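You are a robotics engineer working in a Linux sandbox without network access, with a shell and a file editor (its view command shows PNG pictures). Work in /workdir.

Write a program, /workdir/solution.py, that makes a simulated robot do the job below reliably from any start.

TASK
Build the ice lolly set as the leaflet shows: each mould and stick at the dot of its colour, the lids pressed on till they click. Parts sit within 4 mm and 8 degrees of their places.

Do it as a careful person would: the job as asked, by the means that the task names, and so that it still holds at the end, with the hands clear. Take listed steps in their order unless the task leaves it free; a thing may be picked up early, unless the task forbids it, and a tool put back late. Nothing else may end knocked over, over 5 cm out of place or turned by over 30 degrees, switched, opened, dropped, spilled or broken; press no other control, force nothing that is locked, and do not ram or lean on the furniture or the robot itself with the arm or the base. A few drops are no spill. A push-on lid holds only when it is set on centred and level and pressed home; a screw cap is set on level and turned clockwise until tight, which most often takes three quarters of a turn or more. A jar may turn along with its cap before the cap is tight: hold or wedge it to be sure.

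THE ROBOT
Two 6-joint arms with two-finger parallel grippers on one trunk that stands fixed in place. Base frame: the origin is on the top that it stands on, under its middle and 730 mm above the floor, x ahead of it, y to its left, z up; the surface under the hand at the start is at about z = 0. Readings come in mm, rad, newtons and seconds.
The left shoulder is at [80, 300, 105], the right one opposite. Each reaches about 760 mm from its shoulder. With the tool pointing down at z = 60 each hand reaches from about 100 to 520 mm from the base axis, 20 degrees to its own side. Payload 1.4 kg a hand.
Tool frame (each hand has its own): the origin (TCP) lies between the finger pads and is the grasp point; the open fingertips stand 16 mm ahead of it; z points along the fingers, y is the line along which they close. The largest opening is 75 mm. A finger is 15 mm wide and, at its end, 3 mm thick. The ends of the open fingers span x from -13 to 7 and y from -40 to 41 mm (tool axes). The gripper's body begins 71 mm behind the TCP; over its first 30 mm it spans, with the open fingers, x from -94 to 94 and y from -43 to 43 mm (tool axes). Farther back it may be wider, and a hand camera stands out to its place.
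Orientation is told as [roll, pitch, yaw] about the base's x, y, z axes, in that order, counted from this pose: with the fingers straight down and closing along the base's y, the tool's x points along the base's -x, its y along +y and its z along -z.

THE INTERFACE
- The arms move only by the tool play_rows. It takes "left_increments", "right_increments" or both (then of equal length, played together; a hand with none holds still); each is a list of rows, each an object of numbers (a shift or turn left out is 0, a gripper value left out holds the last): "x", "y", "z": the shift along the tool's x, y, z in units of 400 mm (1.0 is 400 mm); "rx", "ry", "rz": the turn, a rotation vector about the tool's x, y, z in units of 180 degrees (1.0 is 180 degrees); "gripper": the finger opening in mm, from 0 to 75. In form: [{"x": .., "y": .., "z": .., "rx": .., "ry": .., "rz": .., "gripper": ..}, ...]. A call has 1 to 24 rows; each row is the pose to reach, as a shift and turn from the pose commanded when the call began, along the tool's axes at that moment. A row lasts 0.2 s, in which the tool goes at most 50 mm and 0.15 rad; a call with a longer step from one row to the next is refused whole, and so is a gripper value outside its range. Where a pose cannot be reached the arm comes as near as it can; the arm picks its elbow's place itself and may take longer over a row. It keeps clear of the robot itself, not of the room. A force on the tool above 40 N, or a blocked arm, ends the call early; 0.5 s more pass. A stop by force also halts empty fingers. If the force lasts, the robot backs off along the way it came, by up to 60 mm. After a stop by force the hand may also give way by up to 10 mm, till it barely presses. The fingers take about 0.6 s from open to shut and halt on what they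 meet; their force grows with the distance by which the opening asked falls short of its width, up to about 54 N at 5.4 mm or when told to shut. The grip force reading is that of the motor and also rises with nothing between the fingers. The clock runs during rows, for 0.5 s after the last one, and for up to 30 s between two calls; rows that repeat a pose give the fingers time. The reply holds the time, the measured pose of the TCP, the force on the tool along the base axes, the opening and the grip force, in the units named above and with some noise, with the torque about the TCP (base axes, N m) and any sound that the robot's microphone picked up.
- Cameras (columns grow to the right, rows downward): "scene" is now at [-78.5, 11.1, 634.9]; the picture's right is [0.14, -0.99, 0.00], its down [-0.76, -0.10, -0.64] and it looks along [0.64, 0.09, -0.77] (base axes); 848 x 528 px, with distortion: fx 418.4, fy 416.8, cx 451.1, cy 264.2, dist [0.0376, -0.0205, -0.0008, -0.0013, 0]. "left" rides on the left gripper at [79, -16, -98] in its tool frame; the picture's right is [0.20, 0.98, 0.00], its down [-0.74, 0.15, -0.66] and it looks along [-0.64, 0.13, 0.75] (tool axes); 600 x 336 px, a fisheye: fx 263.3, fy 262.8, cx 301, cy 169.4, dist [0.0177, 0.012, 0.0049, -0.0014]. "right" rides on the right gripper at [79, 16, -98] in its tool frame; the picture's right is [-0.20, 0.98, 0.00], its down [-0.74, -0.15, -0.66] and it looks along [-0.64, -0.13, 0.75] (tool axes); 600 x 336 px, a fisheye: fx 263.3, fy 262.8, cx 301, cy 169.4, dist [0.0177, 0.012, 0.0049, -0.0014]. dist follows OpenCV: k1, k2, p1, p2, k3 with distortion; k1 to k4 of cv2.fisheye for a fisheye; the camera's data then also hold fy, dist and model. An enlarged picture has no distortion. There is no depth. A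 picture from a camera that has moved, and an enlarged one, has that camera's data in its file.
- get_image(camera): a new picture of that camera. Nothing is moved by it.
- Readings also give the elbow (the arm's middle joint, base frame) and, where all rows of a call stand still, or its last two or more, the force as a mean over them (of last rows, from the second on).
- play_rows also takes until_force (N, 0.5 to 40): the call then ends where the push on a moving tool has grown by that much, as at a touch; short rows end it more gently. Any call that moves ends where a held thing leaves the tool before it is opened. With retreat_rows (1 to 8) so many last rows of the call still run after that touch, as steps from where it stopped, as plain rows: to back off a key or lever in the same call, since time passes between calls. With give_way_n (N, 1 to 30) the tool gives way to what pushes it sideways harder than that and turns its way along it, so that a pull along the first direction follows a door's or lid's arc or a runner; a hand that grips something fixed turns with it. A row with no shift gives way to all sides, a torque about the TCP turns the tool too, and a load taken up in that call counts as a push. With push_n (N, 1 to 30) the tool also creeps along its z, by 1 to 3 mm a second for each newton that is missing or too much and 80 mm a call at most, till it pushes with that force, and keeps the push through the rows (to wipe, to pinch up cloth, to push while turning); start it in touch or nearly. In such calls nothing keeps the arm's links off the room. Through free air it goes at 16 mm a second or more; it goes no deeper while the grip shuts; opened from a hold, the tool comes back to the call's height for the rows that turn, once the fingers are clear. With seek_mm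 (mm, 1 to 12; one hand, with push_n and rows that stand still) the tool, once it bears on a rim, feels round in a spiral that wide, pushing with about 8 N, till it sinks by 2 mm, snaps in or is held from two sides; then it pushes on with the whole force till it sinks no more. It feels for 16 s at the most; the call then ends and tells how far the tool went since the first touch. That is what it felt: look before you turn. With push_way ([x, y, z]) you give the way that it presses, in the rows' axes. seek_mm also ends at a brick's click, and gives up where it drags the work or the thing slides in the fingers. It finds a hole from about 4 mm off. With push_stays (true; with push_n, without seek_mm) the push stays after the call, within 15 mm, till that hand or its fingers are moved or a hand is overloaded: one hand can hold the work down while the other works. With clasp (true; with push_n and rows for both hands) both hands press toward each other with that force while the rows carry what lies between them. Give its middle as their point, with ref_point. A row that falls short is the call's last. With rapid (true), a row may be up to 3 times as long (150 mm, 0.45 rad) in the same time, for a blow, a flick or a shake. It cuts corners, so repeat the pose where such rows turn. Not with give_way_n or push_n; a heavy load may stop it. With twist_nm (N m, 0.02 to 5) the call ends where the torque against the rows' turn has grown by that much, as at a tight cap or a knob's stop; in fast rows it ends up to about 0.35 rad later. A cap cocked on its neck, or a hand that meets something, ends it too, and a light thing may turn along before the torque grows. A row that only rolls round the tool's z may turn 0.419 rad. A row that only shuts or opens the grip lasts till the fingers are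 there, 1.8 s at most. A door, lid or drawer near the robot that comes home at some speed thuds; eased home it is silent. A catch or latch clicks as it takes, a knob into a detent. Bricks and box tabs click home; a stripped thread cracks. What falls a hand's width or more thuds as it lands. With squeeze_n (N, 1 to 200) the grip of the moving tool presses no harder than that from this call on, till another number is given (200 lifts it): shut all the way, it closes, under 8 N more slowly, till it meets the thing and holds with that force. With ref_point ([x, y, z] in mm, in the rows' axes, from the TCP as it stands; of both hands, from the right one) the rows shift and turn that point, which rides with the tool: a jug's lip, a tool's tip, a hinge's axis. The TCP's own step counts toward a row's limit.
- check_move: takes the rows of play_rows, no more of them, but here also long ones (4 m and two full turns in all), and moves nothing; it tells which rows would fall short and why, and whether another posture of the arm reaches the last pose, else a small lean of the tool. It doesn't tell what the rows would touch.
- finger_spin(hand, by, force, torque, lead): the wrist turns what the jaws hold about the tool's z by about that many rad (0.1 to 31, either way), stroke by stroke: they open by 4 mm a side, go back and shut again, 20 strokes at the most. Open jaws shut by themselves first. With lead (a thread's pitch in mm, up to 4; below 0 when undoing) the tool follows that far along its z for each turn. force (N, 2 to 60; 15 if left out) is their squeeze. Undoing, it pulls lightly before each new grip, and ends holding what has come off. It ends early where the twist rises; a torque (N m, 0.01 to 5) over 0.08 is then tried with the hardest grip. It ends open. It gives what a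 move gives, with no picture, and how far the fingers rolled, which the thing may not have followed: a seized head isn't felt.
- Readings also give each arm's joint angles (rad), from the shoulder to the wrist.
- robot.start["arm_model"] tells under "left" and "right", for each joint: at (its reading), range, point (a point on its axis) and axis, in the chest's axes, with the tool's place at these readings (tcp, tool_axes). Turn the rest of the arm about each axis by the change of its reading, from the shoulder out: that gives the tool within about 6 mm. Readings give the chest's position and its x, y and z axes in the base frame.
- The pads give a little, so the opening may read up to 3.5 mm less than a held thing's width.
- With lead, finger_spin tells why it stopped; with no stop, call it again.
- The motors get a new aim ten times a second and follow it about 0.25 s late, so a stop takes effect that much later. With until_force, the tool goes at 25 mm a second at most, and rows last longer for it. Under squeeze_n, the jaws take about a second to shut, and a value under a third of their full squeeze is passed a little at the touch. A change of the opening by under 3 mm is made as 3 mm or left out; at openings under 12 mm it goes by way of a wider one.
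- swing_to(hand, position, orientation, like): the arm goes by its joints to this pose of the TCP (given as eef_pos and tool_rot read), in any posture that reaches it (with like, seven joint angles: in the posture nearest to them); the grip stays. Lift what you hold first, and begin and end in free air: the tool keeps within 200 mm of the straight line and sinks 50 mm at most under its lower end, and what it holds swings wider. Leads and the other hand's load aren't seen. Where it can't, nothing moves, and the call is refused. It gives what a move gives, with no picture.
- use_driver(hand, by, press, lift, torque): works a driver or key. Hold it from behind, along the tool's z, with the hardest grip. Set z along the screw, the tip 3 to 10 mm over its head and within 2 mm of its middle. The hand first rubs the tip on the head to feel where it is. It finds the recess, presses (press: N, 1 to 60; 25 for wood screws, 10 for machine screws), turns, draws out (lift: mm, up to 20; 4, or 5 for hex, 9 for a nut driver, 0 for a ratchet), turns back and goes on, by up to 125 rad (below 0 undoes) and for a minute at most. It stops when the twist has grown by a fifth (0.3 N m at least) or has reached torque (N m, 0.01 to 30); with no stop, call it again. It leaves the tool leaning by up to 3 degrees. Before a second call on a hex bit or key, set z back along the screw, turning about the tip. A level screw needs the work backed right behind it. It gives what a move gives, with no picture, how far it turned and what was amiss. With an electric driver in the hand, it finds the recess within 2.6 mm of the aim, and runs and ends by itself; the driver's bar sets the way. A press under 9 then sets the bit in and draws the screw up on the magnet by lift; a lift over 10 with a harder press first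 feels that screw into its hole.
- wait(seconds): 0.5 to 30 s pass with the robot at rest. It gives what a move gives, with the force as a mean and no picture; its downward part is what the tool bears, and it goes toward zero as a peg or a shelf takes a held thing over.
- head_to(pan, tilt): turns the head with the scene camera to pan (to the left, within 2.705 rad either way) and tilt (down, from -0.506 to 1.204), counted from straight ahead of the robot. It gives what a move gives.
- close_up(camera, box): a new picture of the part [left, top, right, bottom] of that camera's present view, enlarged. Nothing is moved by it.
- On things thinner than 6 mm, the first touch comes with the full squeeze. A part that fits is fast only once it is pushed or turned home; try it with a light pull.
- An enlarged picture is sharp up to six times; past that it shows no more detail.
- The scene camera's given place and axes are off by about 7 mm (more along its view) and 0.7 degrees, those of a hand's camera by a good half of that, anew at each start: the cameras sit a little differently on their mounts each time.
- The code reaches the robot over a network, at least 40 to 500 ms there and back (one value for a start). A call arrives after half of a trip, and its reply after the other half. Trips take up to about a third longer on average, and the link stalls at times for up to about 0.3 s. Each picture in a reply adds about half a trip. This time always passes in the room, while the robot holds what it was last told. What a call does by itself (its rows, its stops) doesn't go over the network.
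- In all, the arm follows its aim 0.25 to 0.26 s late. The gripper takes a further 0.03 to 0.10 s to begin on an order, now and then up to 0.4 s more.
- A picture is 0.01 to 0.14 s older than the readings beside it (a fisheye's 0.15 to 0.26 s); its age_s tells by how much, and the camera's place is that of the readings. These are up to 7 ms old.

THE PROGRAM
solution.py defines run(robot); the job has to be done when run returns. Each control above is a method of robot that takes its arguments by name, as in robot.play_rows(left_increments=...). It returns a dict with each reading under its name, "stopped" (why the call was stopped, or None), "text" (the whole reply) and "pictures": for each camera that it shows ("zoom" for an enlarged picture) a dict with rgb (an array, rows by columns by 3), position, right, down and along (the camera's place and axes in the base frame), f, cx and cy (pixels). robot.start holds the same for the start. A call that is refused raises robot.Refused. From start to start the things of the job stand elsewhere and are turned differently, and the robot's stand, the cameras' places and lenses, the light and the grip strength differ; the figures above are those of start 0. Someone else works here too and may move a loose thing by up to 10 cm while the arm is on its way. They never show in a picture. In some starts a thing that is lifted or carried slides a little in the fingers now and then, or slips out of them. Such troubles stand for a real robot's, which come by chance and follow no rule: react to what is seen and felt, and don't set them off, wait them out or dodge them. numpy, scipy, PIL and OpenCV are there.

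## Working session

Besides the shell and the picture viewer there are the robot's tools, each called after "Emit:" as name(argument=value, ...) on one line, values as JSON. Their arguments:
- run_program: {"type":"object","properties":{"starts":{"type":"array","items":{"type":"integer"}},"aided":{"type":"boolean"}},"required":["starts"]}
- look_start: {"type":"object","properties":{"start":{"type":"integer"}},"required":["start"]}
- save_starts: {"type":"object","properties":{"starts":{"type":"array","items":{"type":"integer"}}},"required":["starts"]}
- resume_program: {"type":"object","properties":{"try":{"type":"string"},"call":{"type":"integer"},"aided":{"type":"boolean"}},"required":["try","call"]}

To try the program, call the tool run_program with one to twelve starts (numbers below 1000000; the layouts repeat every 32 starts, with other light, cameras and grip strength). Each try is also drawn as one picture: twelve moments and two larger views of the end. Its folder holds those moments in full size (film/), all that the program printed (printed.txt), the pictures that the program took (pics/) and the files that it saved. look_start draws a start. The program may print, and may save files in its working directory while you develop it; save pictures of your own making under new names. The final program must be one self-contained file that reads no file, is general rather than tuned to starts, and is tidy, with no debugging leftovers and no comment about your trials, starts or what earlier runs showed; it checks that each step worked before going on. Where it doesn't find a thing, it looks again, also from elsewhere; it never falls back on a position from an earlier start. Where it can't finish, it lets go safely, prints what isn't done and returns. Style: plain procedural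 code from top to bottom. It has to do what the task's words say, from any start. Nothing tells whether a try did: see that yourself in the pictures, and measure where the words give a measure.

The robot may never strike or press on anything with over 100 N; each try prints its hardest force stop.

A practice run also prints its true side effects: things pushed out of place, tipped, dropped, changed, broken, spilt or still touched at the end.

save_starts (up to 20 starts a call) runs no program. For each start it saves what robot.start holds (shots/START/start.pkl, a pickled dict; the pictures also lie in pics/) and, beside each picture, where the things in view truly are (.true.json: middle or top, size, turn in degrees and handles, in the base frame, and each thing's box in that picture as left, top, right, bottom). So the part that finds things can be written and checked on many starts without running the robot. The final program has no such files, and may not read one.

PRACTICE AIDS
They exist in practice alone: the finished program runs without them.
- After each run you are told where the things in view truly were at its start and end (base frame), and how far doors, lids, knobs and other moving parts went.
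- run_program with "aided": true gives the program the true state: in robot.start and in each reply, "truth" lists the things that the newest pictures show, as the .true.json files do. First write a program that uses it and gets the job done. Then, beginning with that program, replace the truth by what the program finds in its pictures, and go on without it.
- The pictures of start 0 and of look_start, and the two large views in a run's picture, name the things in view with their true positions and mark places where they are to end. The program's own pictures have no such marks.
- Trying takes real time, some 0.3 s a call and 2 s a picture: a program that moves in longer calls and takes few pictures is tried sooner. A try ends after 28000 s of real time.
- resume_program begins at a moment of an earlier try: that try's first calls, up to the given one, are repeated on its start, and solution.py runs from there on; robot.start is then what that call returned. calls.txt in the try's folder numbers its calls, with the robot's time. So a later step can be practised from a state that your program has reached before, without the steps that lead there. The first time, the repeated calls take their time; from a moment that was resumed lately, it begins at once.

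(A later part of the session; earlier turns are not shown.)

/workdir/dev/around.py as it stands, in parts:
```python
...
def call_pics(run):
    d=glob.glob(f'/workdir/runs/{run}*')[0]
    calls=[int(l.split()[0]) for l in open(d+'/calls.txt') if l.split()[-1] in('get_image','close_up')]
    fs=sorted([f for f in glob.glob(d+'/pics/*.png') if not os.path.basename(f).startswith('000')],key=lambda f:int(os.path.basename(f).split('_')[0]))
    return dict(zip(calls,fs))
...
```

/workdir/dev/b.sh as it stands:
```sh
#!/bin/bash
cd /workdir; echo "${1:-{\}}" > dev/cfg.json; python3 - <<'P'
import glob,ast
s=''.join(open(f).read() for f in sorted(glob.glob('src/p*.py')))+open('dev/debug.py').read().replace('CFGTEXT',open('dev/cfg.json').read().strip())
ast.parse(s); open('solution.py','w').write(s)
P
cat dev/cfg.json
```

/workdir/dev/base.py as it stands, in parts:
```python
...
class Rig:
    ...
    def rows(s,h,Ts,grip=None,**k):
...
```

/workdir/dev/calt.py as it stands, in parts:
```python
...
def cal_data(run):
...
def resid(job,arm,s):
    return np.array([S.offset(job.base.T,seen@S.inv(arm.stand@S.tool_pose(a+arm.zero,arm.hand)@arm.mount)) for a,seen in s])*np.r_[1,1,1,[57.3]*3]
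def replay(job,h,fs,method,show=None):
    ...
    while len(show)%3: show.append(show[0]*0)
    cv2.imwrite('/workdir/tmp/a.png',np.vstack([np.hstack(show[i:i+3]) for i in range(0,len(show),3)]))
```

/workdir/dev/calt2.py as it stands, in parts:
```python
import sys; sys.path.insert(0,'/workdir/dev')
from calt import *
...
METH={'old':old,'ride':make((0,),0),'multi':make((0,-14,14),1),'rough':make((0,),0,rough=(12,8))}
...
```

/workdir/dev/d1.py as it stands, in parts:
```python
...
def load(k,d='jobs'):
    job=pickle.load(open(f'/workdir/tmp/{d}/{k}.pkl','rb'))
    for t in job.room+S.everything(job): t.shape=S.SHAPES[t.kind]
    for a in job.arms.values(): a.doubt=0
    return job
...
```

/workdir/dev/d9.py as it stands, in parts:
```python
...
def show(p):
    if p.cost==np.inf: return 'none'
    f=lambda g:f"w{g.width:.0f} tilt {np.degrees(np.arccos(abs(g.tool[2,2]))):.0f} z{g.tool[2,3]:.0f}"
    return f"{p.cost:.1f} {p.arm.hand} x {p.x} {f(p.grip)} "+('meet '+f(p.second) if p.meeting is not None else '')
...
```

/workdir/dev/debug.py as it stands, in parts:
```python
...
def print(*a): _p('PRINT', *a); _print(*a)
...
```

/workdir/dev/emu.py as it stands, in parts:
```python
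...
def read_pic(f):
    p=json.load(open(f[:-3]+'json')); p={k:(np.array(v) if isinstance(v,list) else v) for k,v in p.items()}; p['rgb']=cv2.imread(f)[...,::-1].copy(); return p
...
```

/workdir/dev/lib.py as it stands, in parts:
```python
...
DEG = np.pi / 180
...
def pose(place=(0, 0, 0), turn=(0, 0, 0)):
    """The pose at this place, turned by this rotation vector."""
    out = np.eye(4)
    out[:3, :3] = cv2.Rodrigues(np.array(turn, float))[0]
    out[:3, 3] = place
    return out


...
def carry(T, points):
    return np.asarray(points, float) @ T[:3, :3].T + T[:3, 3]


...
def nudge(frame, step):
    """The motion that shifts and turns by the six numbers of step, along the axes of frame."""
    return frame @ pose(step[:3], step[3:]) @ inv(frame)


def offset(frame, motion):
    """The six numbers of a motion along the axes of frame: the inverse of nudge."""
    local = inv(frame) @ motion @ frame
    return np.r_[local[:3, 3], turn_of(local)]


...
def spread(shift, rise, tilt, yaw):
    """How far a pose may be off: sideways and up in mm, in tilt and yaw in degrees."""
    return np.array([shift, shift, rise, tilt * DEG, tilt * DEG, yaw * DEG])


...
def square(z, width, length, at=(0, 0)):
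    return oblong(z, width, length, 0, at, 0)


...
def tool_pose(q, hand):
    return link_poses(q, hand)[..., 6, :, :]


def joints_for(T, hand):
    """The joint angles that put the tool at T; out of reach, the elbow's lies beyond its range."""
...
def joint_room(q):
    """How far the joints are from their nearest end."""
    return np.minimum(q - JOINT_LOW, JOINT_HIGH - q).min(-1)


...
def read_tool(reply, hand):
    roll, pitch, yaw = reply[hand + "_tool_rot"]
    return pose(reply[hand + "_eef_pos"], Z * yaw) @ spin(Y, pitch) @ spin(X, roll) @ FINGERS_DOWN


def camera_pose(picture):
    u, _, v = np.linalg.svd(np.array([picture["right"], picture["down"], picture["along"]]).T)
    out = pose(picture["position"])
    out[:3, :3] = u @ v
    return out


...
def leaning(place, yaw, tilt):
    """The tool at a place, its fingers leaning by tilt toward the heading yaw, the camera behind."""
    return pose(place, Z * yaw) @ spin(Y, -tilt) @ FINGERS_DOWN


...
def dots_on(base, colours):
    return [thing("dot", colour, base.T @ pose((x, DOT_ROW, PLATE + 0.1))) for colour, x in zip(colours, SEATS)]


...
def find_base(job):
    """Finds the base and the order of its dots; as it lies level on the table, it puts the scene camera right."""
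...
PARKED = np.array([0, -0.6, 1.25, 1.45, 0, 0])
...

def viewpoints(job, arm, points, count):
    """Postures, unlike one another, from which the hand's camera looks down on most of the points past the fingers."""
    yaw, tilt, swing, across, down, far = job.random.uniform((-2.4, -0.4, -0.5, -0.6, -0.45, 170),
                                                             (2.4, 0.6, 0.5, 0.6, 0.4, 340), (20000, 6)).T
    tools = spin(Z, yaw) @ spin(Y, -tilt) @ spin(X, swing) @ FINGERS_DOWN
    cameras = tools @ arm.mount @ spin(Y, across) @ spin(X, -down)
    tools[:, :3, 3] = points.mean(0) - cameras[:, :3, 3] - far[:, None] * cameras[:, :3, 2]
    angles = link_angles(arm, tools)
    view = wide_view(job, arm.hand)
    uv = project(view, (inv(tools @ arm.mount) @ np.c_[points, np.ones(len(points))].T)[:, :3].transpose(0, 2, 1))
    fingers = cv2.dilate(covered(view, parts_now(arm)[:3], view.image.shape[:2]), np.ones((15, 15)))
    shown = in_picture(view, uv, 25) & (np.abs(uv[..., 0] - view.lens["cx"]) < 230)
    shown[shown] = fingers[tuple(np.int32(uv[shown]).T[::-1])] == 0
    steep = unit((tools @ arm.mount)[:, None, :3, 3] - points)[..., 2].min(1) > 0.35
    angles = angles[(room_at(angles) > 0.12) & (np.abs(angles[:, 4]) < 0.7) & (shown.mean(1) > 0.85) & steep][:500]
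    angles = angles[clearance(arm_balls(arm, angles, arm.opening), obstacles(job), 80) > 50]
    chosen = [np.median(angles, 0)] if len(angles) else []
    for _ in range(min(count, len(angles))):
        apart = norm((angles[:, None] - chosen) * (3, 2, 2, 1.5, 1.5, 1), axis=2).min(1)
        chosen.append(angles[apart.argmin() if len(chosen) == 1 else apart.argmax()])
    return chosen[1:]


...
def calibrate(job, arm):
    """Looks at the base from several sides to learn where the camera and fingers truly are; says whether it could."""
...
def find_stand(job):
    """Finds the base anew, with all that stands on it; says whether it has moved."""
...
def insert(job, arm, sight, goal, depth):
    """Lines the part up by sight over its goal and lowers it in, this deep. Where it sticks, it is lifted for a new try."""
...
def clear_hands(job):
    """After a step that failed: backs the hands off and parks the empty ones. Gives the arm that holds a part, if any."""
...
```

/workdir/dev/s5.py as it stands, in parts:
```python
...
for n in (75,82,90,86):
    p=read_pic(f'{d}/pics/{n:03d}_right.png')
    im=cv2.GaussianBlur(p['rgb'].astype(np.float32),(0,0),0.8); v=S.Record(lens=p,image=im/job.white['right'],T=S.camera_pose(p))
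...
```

```bash
cd /workdir; python3 - <<'E'
import sys; sys.path.insert(0,'dev'); from rep import rep
rep('p6','''spread(7, 0.5, 0.25, 0.4)]

''','''spread(7, 0.5, 0.25, 0.4)]
    postures = np.reshape([angles for angles, _ in sightings], (-1, 6))

''')
rep('p6','''        cameras = [arm.stand @ tool_pose(angles + arm.zero, arm.hand) @ arm.mount for angles, _ in sightings]
''','''        cameras = arm.stand @ tool_pose(postures + arm.zero, arm.hand) @ arm.mount
''')
E
cat > dev/calt10.py <<'E'
import sys; sys.path.insert(0,'/workdir/dev')
from calt2 import *
run='068_start224'; cp=call_pics(run); ks=sorted(cp)[:2]
wide,zoom=[read_pic(cp[k]) for k in ks]
job,_,_=cal_data('065_start192')
job.white={};job.lenses={};job.scene_mount=np.eye(4);job.base=None;job.parts=[];job.fixtures=[]
for a in job.arms.values(): a.angles=S.PARKED.copy()
job.robot=S.Record(get_image=lambda **k:dict(pictures={'scene':wide}),close_up=lambda **k:dict(pictures={'zoom':zoom}))
print(S.find_base(job),job.base.T[:3,3])
arm=job.arms['right']
arm.told_mount=S.inv(S.read_tool({'right_tool_rot':pickle.load(open('/workdir/shots/224/start.pkl','rb'))['right_tool_rot'],'right_eef_pos':pickle.load(open('/workdir/shots/224/start.pkl','rb'))['right_eef_pos']},'right'))@S.camera_pose(read_pic(f'/workdir/runs/{run}/pics/000_right.png')) if os.path.exists('/workdir/shots/224/start.pkl') else arm.told_mount
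fs=[f for c,f in sorted(cp.items()) if f.endswith('right.png')]; show=[]; t=time.time()
s,info=replay(job,'right',fs,METH['rough'],show)
print(job.count,time.time()-t); print(np.c_[resid(job,arm,s),np.array(info)*(100,1)]); print(np.degrees(arm.zero))
while len(show)%3: show.append(show[0]*0)
cv2.imwrite('/workdir/tmp/a.png',np.vstack([np.hstack(show[i:i+3]) for i in range(0,min(len(show),9),3)]))
E
python3 dev/calt10.py
cat > dev/calt11.py <<'E'
import sys; sys.path.insert(0,'/workdir/dev')
from calt2 import *
import inspect
src=inspect.getsource(S.viewpoints); G=dict(S.__dict__); exec(src.replace('> 0.35','> -1'),G); oldv=G['viewpoints']
seen=set(); DEG=S.DEG; rows=[]
d=np.r_[np.array([.7,.4,.4,2.3,2.3,2.3])*DEG,S.spread(3,4,.3,.3),S.spread(7,.5,.25,.4)]; N=S.spread(.6,.6,.3,.17)
for D in sorted(glob.glob('/workdir/runs/06[4578]_*')+glob.glob('/workdir/runs/059_*')):
    run=os.path.basename(D); lay=int(run.split('start')[1])%32
    if lay in seen or not glob.glob(D+'/job_*'): continue
    seen.add(lay); job,last,_=cal_data(run); out=[]
    for h,arm in job.arms.items():
        job.robot=S.Record(get_image=lambda **k:dict(pictures={h:read_pic(last[h][0])})); arm.opening=15
        pts=np.vstack([S.carry(job.base.T,S.square(S.PLATE,270,70))]+[x.T[:3,3] for x in S.dots_on(job.base,job.dots)]); B=job.base.T
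        for f in(oldv,S.viewpoints):
            A=np.array(f(job,arm,pts,14)); n=len(A); A=A[:8]
            cam=lambda x,A,m=1:S.nudge(B,x[12:])@S.tool_pose(A+x[:6],h)@(arm.told_mount@S.pose(x[6:9],x[9:12]) if m else np.eye(4))
            C0=cam(np.zeros(18),A); J=np.array([np.concatenate([S.offset(B,c@S.inv(c0))/N for c,c0 in zip(cam(1e-3*d*e,A),C0)])/1e-3 for e in np.eye(18)]).T
            cov=np.linalg.inv(J.T@J+np.eye(18))
            T=np.array([S.leaning(S.carry(B,(x,y,90)),yaw,.3) for x in(-100,100) for y in(-80,40) for yaw in(-.8,0,.8)]); Q=S.joints_for(T,h); Q=Q[S.joint_room(Q)>-.3]
            K=np.array([(cam(1e-3*d*e,Q,0)-cam(np.zeros(18),Q,0))[:,:3,3].ravel()/1e-3 for e in np.eye(18)]).T
            out+=[n,np.sqrt(np.trace(K@cov@K.T)/len(Q))]
    rows.append(out)
np.set_printoptions(precision=2); print(len(rows)); print(np.percentile(rows,(0,50,100),axis=0))
E
NOBUILD=1 python3 dev/calt11.py
```

```text
True [326.8  53.1   0. ]
14 11.43199610710144
[[   0.5    0.6   -0.6    0.2   -0.1   -0.1   83.3 2110.6]
 [  -0.5    0.9   -0.4    0.1   -0.1    0.1   76.8 1812.3]
 [  -0.6   -1.1   -0.7    0.2    0.2    0.2   71.3 2077.8]
 [   0.6   -0.    -0.4    0.1   -0.1    0.    76.2 2295.5]
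 [  -0.1    0.2   -0.2   -0.1   -0.2    0.    89.9 2171.7]
 [  -0.3   -0.2   -0.6    0.2   -0.     0.2   91.2 2306.9]
 [   0.1   -0.2    0.8   -0.2    0.7   -0.    81.4 2483.1]
 [   0.5    0.5    0.5   -0.1   -0.    -0.1   84.6 2607.2]
 [   0.3   -0.2   -0.2   -0.1   -0.3   -0.1   85.2 2518.6]
 [  -0.5    0.     1.     0.2   -0.2    0.    81.6 2579.9]
 [   0.8   -0.7    1.4   -0.2   -0.3   -0.2   69.  2470.3]
 [  -0.     0.4   -0.6    0.3   -0.     0.2   88.1 2285.6]
 [  -0.1    0.1   -0.3    0.2   -0.     0.    89.5 2261.4]
 [  -0.6   -0.3    0.2    0.3   -0.1   -0.    84.9 2603.2]]
[ 0.4  0.1 -0.5  0.6  0.3 -0.5]
28
[[14.    1.41 14.    1.52 14.    1.45 14.    1.46]
 [14.    1.6  14.    1.6  14.    1.55 14.    1.57]
 [14.    1.88 14.    1.92 14.    1.71 14.    1.76]]
```

View /workdir/tmp/a.png

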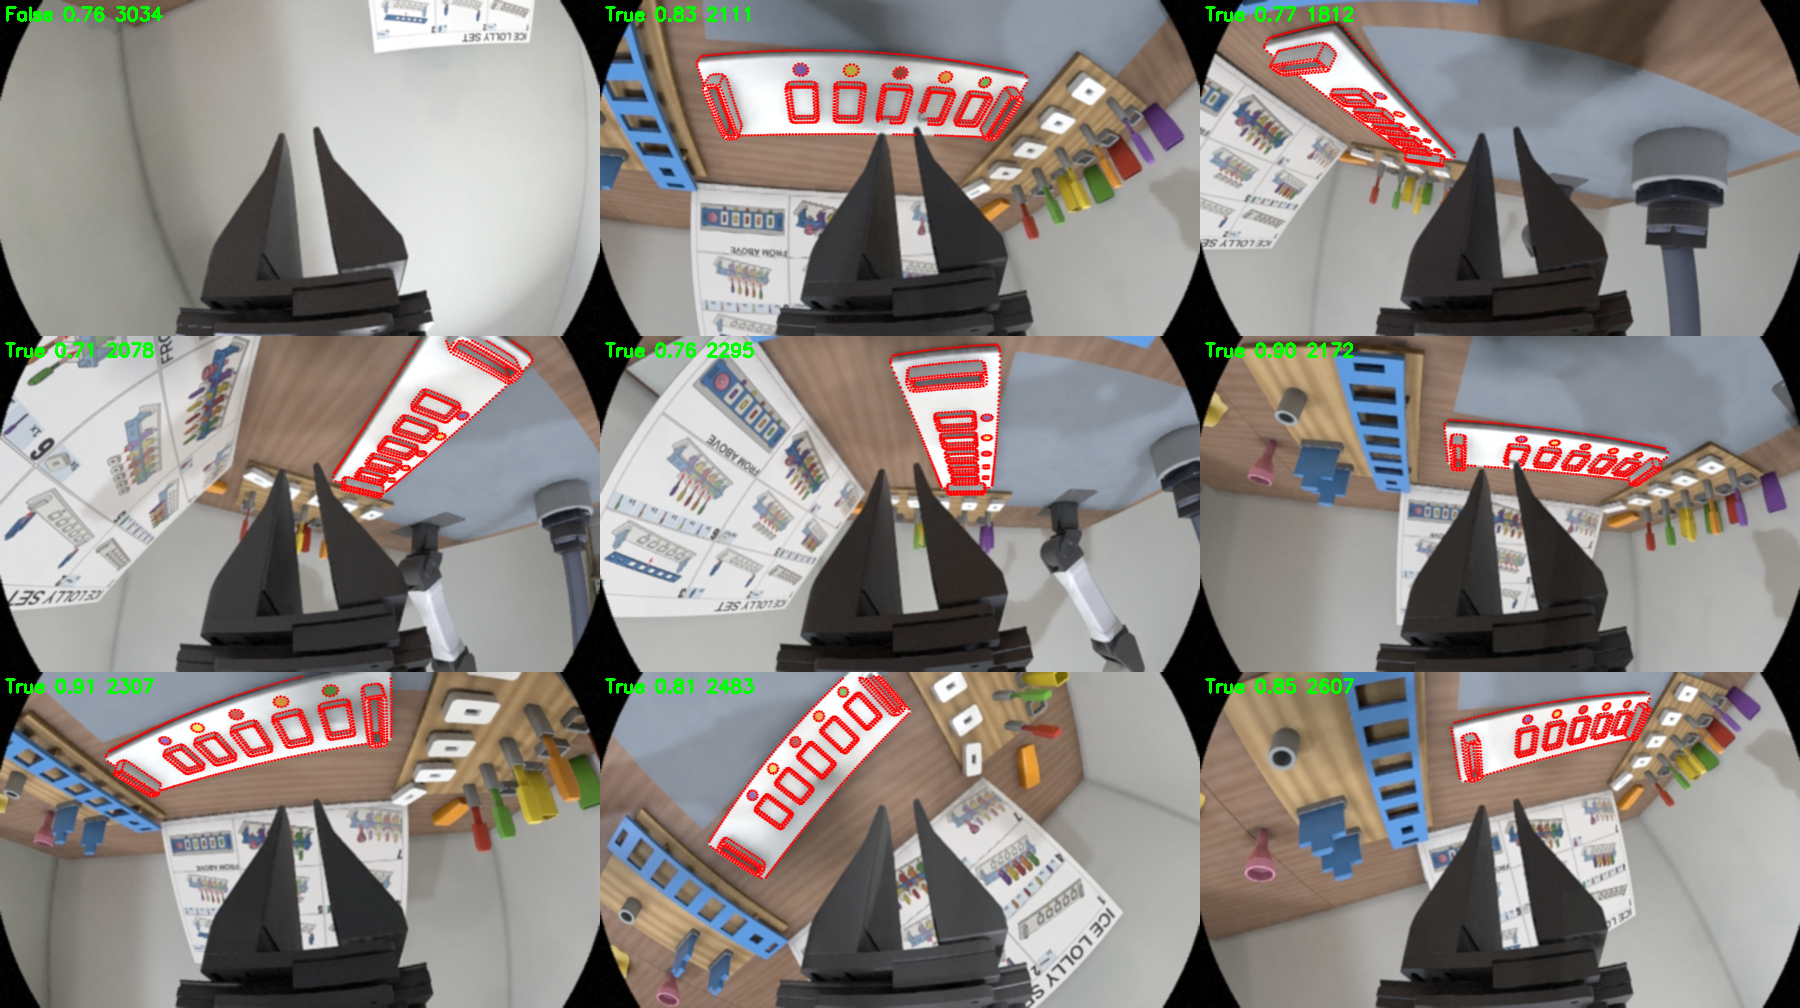

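```bash
cd /workdir; python3 - <<'E'
import sys; sys.path.insert(0,'dev'); from rep import rep
rep('p8','''        for _ in range(3):
            seen, moved = calibrate(job, arm), find_stand(job)
            if seen and not moved:
                break
        else:
''','''        for _ in range(4):
            try:
                seen, moved = calibrate(job, arm), find_stand(job)
                if seen and not moved:
                    break
            except Stuck as why:
                print("Trying again:", why)
                clear_hands(job)
        else:
''')
E
cat src/p7*.py; grep -h "would meet" runs/0[56]*/log.txt | cut -c1-200 | head -20; grep -l "would meet" runs/0[56]*/log.txt
```

```text
# ---------------------------------------------------------------- planning

STANDOFF, SPARE = 45, 12      # how far off the fingers wait, and how much wider than a part they open
# A grip: the tool's pose in the part's axes and the width that it holds; the same as the fingers come to the part.
GRIP = [("tool", float, (4, 4)), ("width", float), ("coming", float, (4, 4)), ("opening", float), ("cost", float)]


def seated(job, kind, x=None):
    return [item for item in job.parts if item.kind == kind and item.seat is not None and x in (None, item.seat)]


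def hosts_of(job, kind, x):
    return seated(job, KINDS[kind].host, x if kind in ("lid", "stick") else None)


def drawn_pose(job, kind, x):
    """Where the leaflet shows a part of this kind, x along the base."""
    return job.base.T @ pose((x, 0, KINDS[kind].level))


def seat_pose(job, kind, x):
    """As drawn, but over the mouth of what takes the part, which has some play of its own."""
    shifts = []
    for host in hosts_of(job, kind, x):
        mouth = Z * host.shape.half[2] * (1 if host.kind == "deck" else 2)
        shifts.append(carry(host.T, mouth) - carry(drawn_pose(job, host.kind, host.seat), mouth))
    return pose(np.mean(shifts or [np.zeros(3)], 0) * (1, 1, 0)) @ drawn_pose(job, kind, x)


def grips_of(job, kind, count=2000, skew=0.0):
    """Ways to hold a part, drawn by lot. Where the fingers come askew, it turns into line as they shut."""
    grips, holds = np.recarray(count, GRIP), KINDS[kind].holds
    rank = job.random.integers(len(holds), size=count)
    places, lines, grips.width = (np.array(column, float)[rank] for column in zip(*holds))
    y = lines * job.random.choice((-1, 1), (count, 1))
    z = unit(np.cross(y, np.where(np.abs(y[:, 2:]) < 0.9, Z, X)))
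    frames = np.tile(UPRIGHT, (count, 1, 1))
    frames[:, :3] = np.stack([np.cross(y, z), y, z, places], 2)
    pitch, short = job.random.uniform((-np.pi, 2), (np.pi, 13), (count, 2)).T
    roll, yaw = job.random.uniform(-skew, skew, (2, count)) * job.random.integers(2, size=(2, count))
    tools, askew = spin(Y, pitch) @ slide(X, 2) @ slide(Z, -short), np.hypot(roll, yaw)
    grips.tool, grips.coming = frames @ tools, frames @ spin(Z, yaw) @ spin(X, roll) @ tools
    grips.opening = np.minimum(grips.width / np.cos(askew) + 20 * np.tan(askew) + SPARE, 75)
    grips.cost = 0.6 * rank / len(holds) + 0.02 * short + 0.15 * np.maximum(short - 10, 0) + (askew / (13 * DEG)) ** 2
    if kind == "stick":     # held by its flat faces, it has no give and binds easily
        grips.cost += 3 * (grips.width < 11)
    if kind == "lid":       # held by its long sides, it tips easily
        grips.cost += 0.8 * (grips.width < 40)
    return grips


def gap_cost(gaps):
    return np.where(gaps > 0.5, 2 * np.exp(-np.maximum(gaps, 0) / 5), np.inf)


def above(arm, T, height, straight=0):
    """The tool this far over T. Higher than straight, it leans outward as far as the wrist needs."""
    T = raised(T, height)
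    for _ in range(4 if height > straight else 0):
        q = link_angles(arm, T) - arm.zero
        lean = 0.7 * np.clip(q[..., 3] - JOINT_HIGH[3] + 0.1, 0, 0.1)
        T[..., :3, :3] = (spin(Z, q[..., 0]) @ spin(Y, -lean) @ spin(Z, -q[..., 0]) @ T)[..., :3, :3]
    return T


def awkwardness(arm, tools, openings, depth, things, item=None, margin=0):
    """For each pose, how tight it is for the joints and among things to come down to it, the last depth mm straight."""
    costs = np.full(len(tools), np.inf)
    things = things + [thing("upper arm", T=link_poses(PARKED, hand)[1]) for hand in SIDE if hand != arm.hand]
    reached = np.flatnonzero((joint_room(link_angles(arm, tools) - arm.zero) > 0.04) & (tools[:, 2, 2] < 0))
    for some in np.array_split(reached, len(reached) // 400 + 1):
        ways = link_angles(arm, np.stack([above(arm, tools[some], height, depth)
                                          for height in sorted({0, 14, 30, STANDOFF, depth})], 1))
        room, stretch = room_at(ways - arm.zero).min(1), np.maximum(1.1 - ways[..., 2].min(1), 0)
        costs[some] = np.where(room > 0.04 + 0.01 * margin, 0.08 / np.maximum(room, 0.04), np.inf)
        costs[some] += 0.3 * ways[:, 0, 4] ** 2 + 5 * stretch ** 2
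        for heights in (slice(1), slice(1, None)):
            ways, some = ways[np.isfinite(costs[some])], some[np.isfinite(costs[some])]
            balls = arm_balls(arm, ways[:, heights], openings[some, None])
            gaps = clearance(balls, things, 25).min(1)
            if item is not None:
                gaps = np.minimum(gaps, 4 * clearance(balls, [item], 9).min(1) - 2)
            costs[some] += gap_cost(gaps - margin) / balls.shape[1]
    return costs


def lift_for(job, item):
    """How far the item has to go straight up to be free."""
    others = [other for other in everything(job) if other is not item and other.kind != "leaflet"]
    free = [height for height in (8, 18, 42) if clearance(balls_of(thing(item.kind, T=raised(item.T, height))), others) > 2]
    return min(free, default=KINDS[item.kind].depth + 12)


def best_few(costs, count):
    order = np.argsort(costs)[:count]
    return order[np.isfinite(costs[order])]


def picks_for(job, arm, item, grips):
    """Those of the grips with which the arm can pick the item up, the easiest first."""
    tools, stretch = item.T @ grips.coming, norm(middle_of(item)[:2] - (60, 300 * SIDE[arm.hand])) / 560
    grips.cost += awkwardness(arm, tools, grips.opening, lift_for(job, item), obstacles(job, item), item)
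    grips.cost += stretch ** 4 + 0.5 * (1 + tools[:, 2, 2]) + job.random.uniform(0, 0.5, len(grips)) * job.failures
    return grips[best_few(grips.cost, 1000)]


def seat_costs(job, arm, item, x, grips, margin=1.5):
    """For each grip, the cost of seating the part with it, and the pose of the part that is best for that."""
    goals = seat_pose(job, item.kind, x) @ KINDS[item.kind].same
    costs = np.array([awkwardness(arm, goal @ grips.tool, grips.width + 9, KINDS[item.kind].depth + 20,
                                  obstacles(job, item), thing(item.kind, T=goal), margin) for goal in goals])
    # With the fingers too steep or too flat, the wrist gives way under a push.
    tilts = np.arccos(np.clip(-(goals[:, None] @ grips.tool)[..., 2, 2], -1, 1))
    costs += (6 if item.kind == "lid" else 1) * (tilts - 15 * DEG) ** 2
    return costs.min(0), goals[costs.argmin(0)]


def meeting(job, item, giver, taker, given, taken):
    """The cost and the part's pose for passing it in mid air from one grip to another."""
    count = 3000
    poses = (spin(Z, job.random.uniform(-np.pi, np.pi, count)) @ spin(Y, np.arccos(job.random.uniform(-1, 1, count)))
             @ spin(Z, job.random.uniform(-np.pi, np.pi, count)))
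    poses[:, :3, 3] = job.random.uniform((280, -60, 190), (420, 60, 300), (count, 3)) - poses[:, :3, :3] @ item.shape.middle
    ways = [link_angles(arm, poses[:, None] @ grip.tool @ slide(Z, [0, -STANDOFF]))
            for arm, grip in ((giver, given), (taker, taken))]
    room = np.minimum(room_at(ways[0]), room_at(ways[1])).min(1)
    costs = np.where(room > 0.1, 0.15 / np.maximum(room, 0.1) + poses[:, 2, 3] / 400, np.inf)
    for k in np.argsort(costs)[:10]:
        if np.isfinite(costs[k]):
            balls = [arm_balls(arm, way[k], 60) for arm, way in zip((giver, taker), ways)]
            apart = [clearance(one[0], arm_parts(arm, arm.fix @ link_poses(way[k, 0], arm.hand), 60)[3:])
                     for one, arm, way in zip(balls, (taker, giver), ways[::-1])]
            if min(apart + [clearance(one, obstacles(job, item)).min() for one in balls]) > 30:
                return costs[k], poses[k]
    return np.inf, None


def plan_passing(job, item, x, giver, firsts):
    """Plans for passing the item from one of these grips to the other hand, which seats it."""
    taker, seconds, pairs = other_arm(job, giver), grips_of(job, item.kind), []
    seconds.cost += seat_costs(job, taker, item, x, seconds)[0]
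    seconds = seconds[best_few(seconds.cost, 100)]
    balls = [balls_of(part) for part in hand_parts(taker, seconds.tool, seconds.opening)]
    for first in firsts:
        hand = hand_parts(giver, first.tool, first.width + SPARE)
        gaps = np.minimum(clearance(np.concatenate(balls, -2), hand), clearance(balls[2], hand) - 15)
        costs = first.cost + seconds.cost + 2 * gap_cost((gaps - 3) / 2)
        pairs += [(costs[k], first, seconds[k]) for k in best_few(costs, 2)]
    plans = []
    for cost, first, second in sorted(pairs, key=lambda pair: pair[0])[:40]:
        more, T = meeting(job, item, giver, taker, first, second)
        if T is not None:
            plans.append(Record(cost=cost + more, item=item, x=x, arm=giver, grip=first, meeting=T, second=second))
        if len(plans) == 4:
            break
    return plans


def cheapest(plans):
    return min(plans, key=lambda plan: plan.cost, default=Record(cost=np.inf))


def plan_for(job, item, x, thorough):
    """The cheapest way to bring the item to its seat: by one hand or, if thorough, also by both or by way of the table."""
    plans = []
    for count, skew in [(2000, 0), (40000, 24 * DEG)][:1 + thorough]:
        for arm in job.arms.values():
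            picks = picks_for(job, arm, item, grips_of(job, item.kind, count, skew * (not in_holder(item))))
            costs = picks.cost + seat_costs(job, arm, item, x, picks)[0]
            options = [(costs[k], picks[k], x) for k in best_few(costs, 1)]
            if thorough and len(picks):
                options.append((picks[0].cost + 6.5 + 3 * item.shifts, picks[0], None))
                plans += plan_passing(job, item, x, arm, picks[:100])
            plans += [Record(cost=cost, item=item, x=goal, arm=arm, grip=grip, meeting=None) for cost, grip, goal in options]
        if cheapest(plans).cost < 6:
            break
    return cheapest(plans)


def empty_holders(job):
    """The poses in which a stick would stand in the holders that are free."""
    poses = [tray.T @ slide(X, HOLDER_PITCH * k) for tray in stick_trays(job) for k in range(-2, 3)]
    return [T for T in poses if not any(in_holder(item) and gap_between(item.T, T)[0] < 20 for item in job.parts)]


def plan_by_holder(job, item, x, arm, grips):
    """The cheapest plan for standing a stick in an empty holder, where a new grip can take it on to its seat."""
    lying, plans = item.T, []
    for T in empty_holders(job) if item.kind == "stick" else ():
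        item.T = T
        onward = min(plan_for(job, item, x, False).cost, 7) + item.shifts
        for goal in T @ KINDS["stick"].same:
            costs = grips.cost + awkwardness(arm, goal @ grips.tool, grips.width + 9, HOLDER + 20, obstacles(job, item), item)
            plans += [Record(cost=costs[k] / 2 + onward, item=item, x=None, arm=arm, grip=grips[k], meeting=None, holder=goal)
                      for k in best_few(costs, 1)]
    item.T = lying
    return cheapest(plans)


def plan_dragging(job, item, count=10000):
    """Plans for drawing the item over the table, under the shut fingers, to where it is easy to pick up."""
    yaw, tilt, swing, way, far = job.random.uniform((-np.pi, -0.9, -0.6, -np.pi, 30), (np.pi, 0.9, 0.6, np.pi, 120), (count, 5)).T
    tools = spin(Z, yaw) @ spin(Y, tilt) @ spin(X, swing) @ FINGERS_DOWN
    tips = placed(tools, np.c_[square(16, 10, 6, (2, 0)), np.zeros(4)])[..., :3]
    tools[:, :3, 3] = np.r_[middle_of(item)[:2], corners_of(item)[:, 2].max()] - tips[np.arange(count), tips[..., 2].argmin(1)]
    shifts = np.array([spin(Z, way) @ slide(X, share * far) @ spin(Z, -way) for share in (0, 0.25, 0.5, 0.75, 1)])
    things, lying, plans = obstacles(job, item), item.T, []
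    free = clearance(placed(raised(shifts @ lying, 4), item.shape.balls), things)
    wedged = (item.kind == "lid") & (np.abs(tools[:, :3, 1] @ lying[:3, 0]) > 0.55)     # along its slot, they would stick in it
    for arm in job.arms.values():
        costs, ends = np.where((free[1:].min(0) > min(free[0, 0], 2)) & ~wedged, -far / 100, np.inf), shifts[-1] @ lying
        for shift in shifts[::2]:
            some = np.isfinite(costs)
            costs[some] += awkwardness(arm, shift[some] @ tools[some], np.zeros(some.sum()), 8, things) / 3
        for k in [k for k in best_few(costs, 40) if allowed(job, arm, raised(tools[k], -15))][:10]:
            item.T = ends[k]
            after = min(picks_for(job, one, item, grips_of(job, item.kind)).cost.min(initial=8) for one in job.arms.values())
            plans.append(Record(cost=7 + (costs[k] + after) / 2, item=item, arm=arm, touch=inv(lying) @ tools[k],
                                shift=shifts[-1, k]))
        item.T = lying
    return plans


def choose(job, seats):
    """The plan for the first of the seats that is easy to fill, else for the easiest."""
    wanted = [(item, x) for kind, colour, x in seats for item in loose_parts(job) if (item.kind, item.colour) == (kind, colour)]
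    plans = []
    for thorough in (False, True):
        for item, x in wanted:
            plans.append(plan_for(job, item, x, thorough))
            if in_holder(item) and plans[-1].cost > 4:
                plans += [plan_by_holder(job, item, x, arm, picks_for(job, arm, item, grips_of(job, "stick", 6000)))
                          for arm in job.arms.values()]
            if cheapest(plans).cost < (7 if thorough else 4):
                return cheapest(plans)
    if wanted and cheapest(plans).cost > 12.5 - job.failures:
        park_both(job)
        plans += plan_dragging(job, wanted[job.failures % len(wanted)][0])
    if cheapest(plans).cost == np.inf:
        raise Stuck(f"no {seats[0][0]} can be taken hold of")
    return cheapest(plans)


[589 712s 756r]    TEXT ["left hand out of reach, approached as far as the arm can: row 3 (row 3: the arm would meet the robot's body; short by 12.0 mm and 0.0 rad)"]
[715 952s 913r]    TEXT ["left hand out of reach, approached as far as the arm can: row 2 (row 2: the arm would meet the robot's body; short by 10.0 mm and 0.0 rad)"]
[524 592s 617r]    TEXT ["left hand out of reach, approached as far as the arm can: row 1 (row 1: the arm would meet the robot's body; short by 5.0 mm and 0.017 rad)"]
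[536 616s 637r]    TEXT ["left hand out of reach, approached as far as the arm can: row 2 (row 2: the arm would meet the robot's body; short by 10.0 mm and 0.0 rad)"]
[494 575s 605r]    TEXT ["left hand out of reach, approached as far as the arm can: row 2 (row 2: the arm would meet the robot's body; short by 8.0 mm and 0.0 rad)"]
[535 689s 684r]    TEXT ["left hand out of reach, approached as far as the arm can: row 1 (row 1: the arm would meet the robot's body; short by 7.0 mm and 0.017 rad)"]
[548 713s 703r]    TEXT ["left hand out of reach, approached as far as the arm can: row 2 (row 2: the arm would meet the robot's body; short by 12.0 mm and 0.0 rad)"]
runs/056_start148/log.txt
runs/056_start161/log.txt
runs/059_start159/log.txt
runs/065_start191/log.txt
runs/068_start223/log.txt
```

```bash
cd /workdir; dev/b.sh '{"keep":1}'; python3 -m pyflakes <(cat src/p*.py) 2>&1 | head; awk 'length>128' src/p*.py
```

```text
{"keep":1}
python3.13: No module named pyflakes
            points = at_height(view, np.vstack([middle, (left, top) + np.mgrid[:2, :2].reshape(2, 4).T * (width, rows)]), height)
    yaw, tilt, swing, way, far = job.random.uniform((-np.pi, -0.9, -0.6, -np.pi, 30), (np.pi, 0.9, 0.6, np.pi, 120), (count, 5)).T
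```

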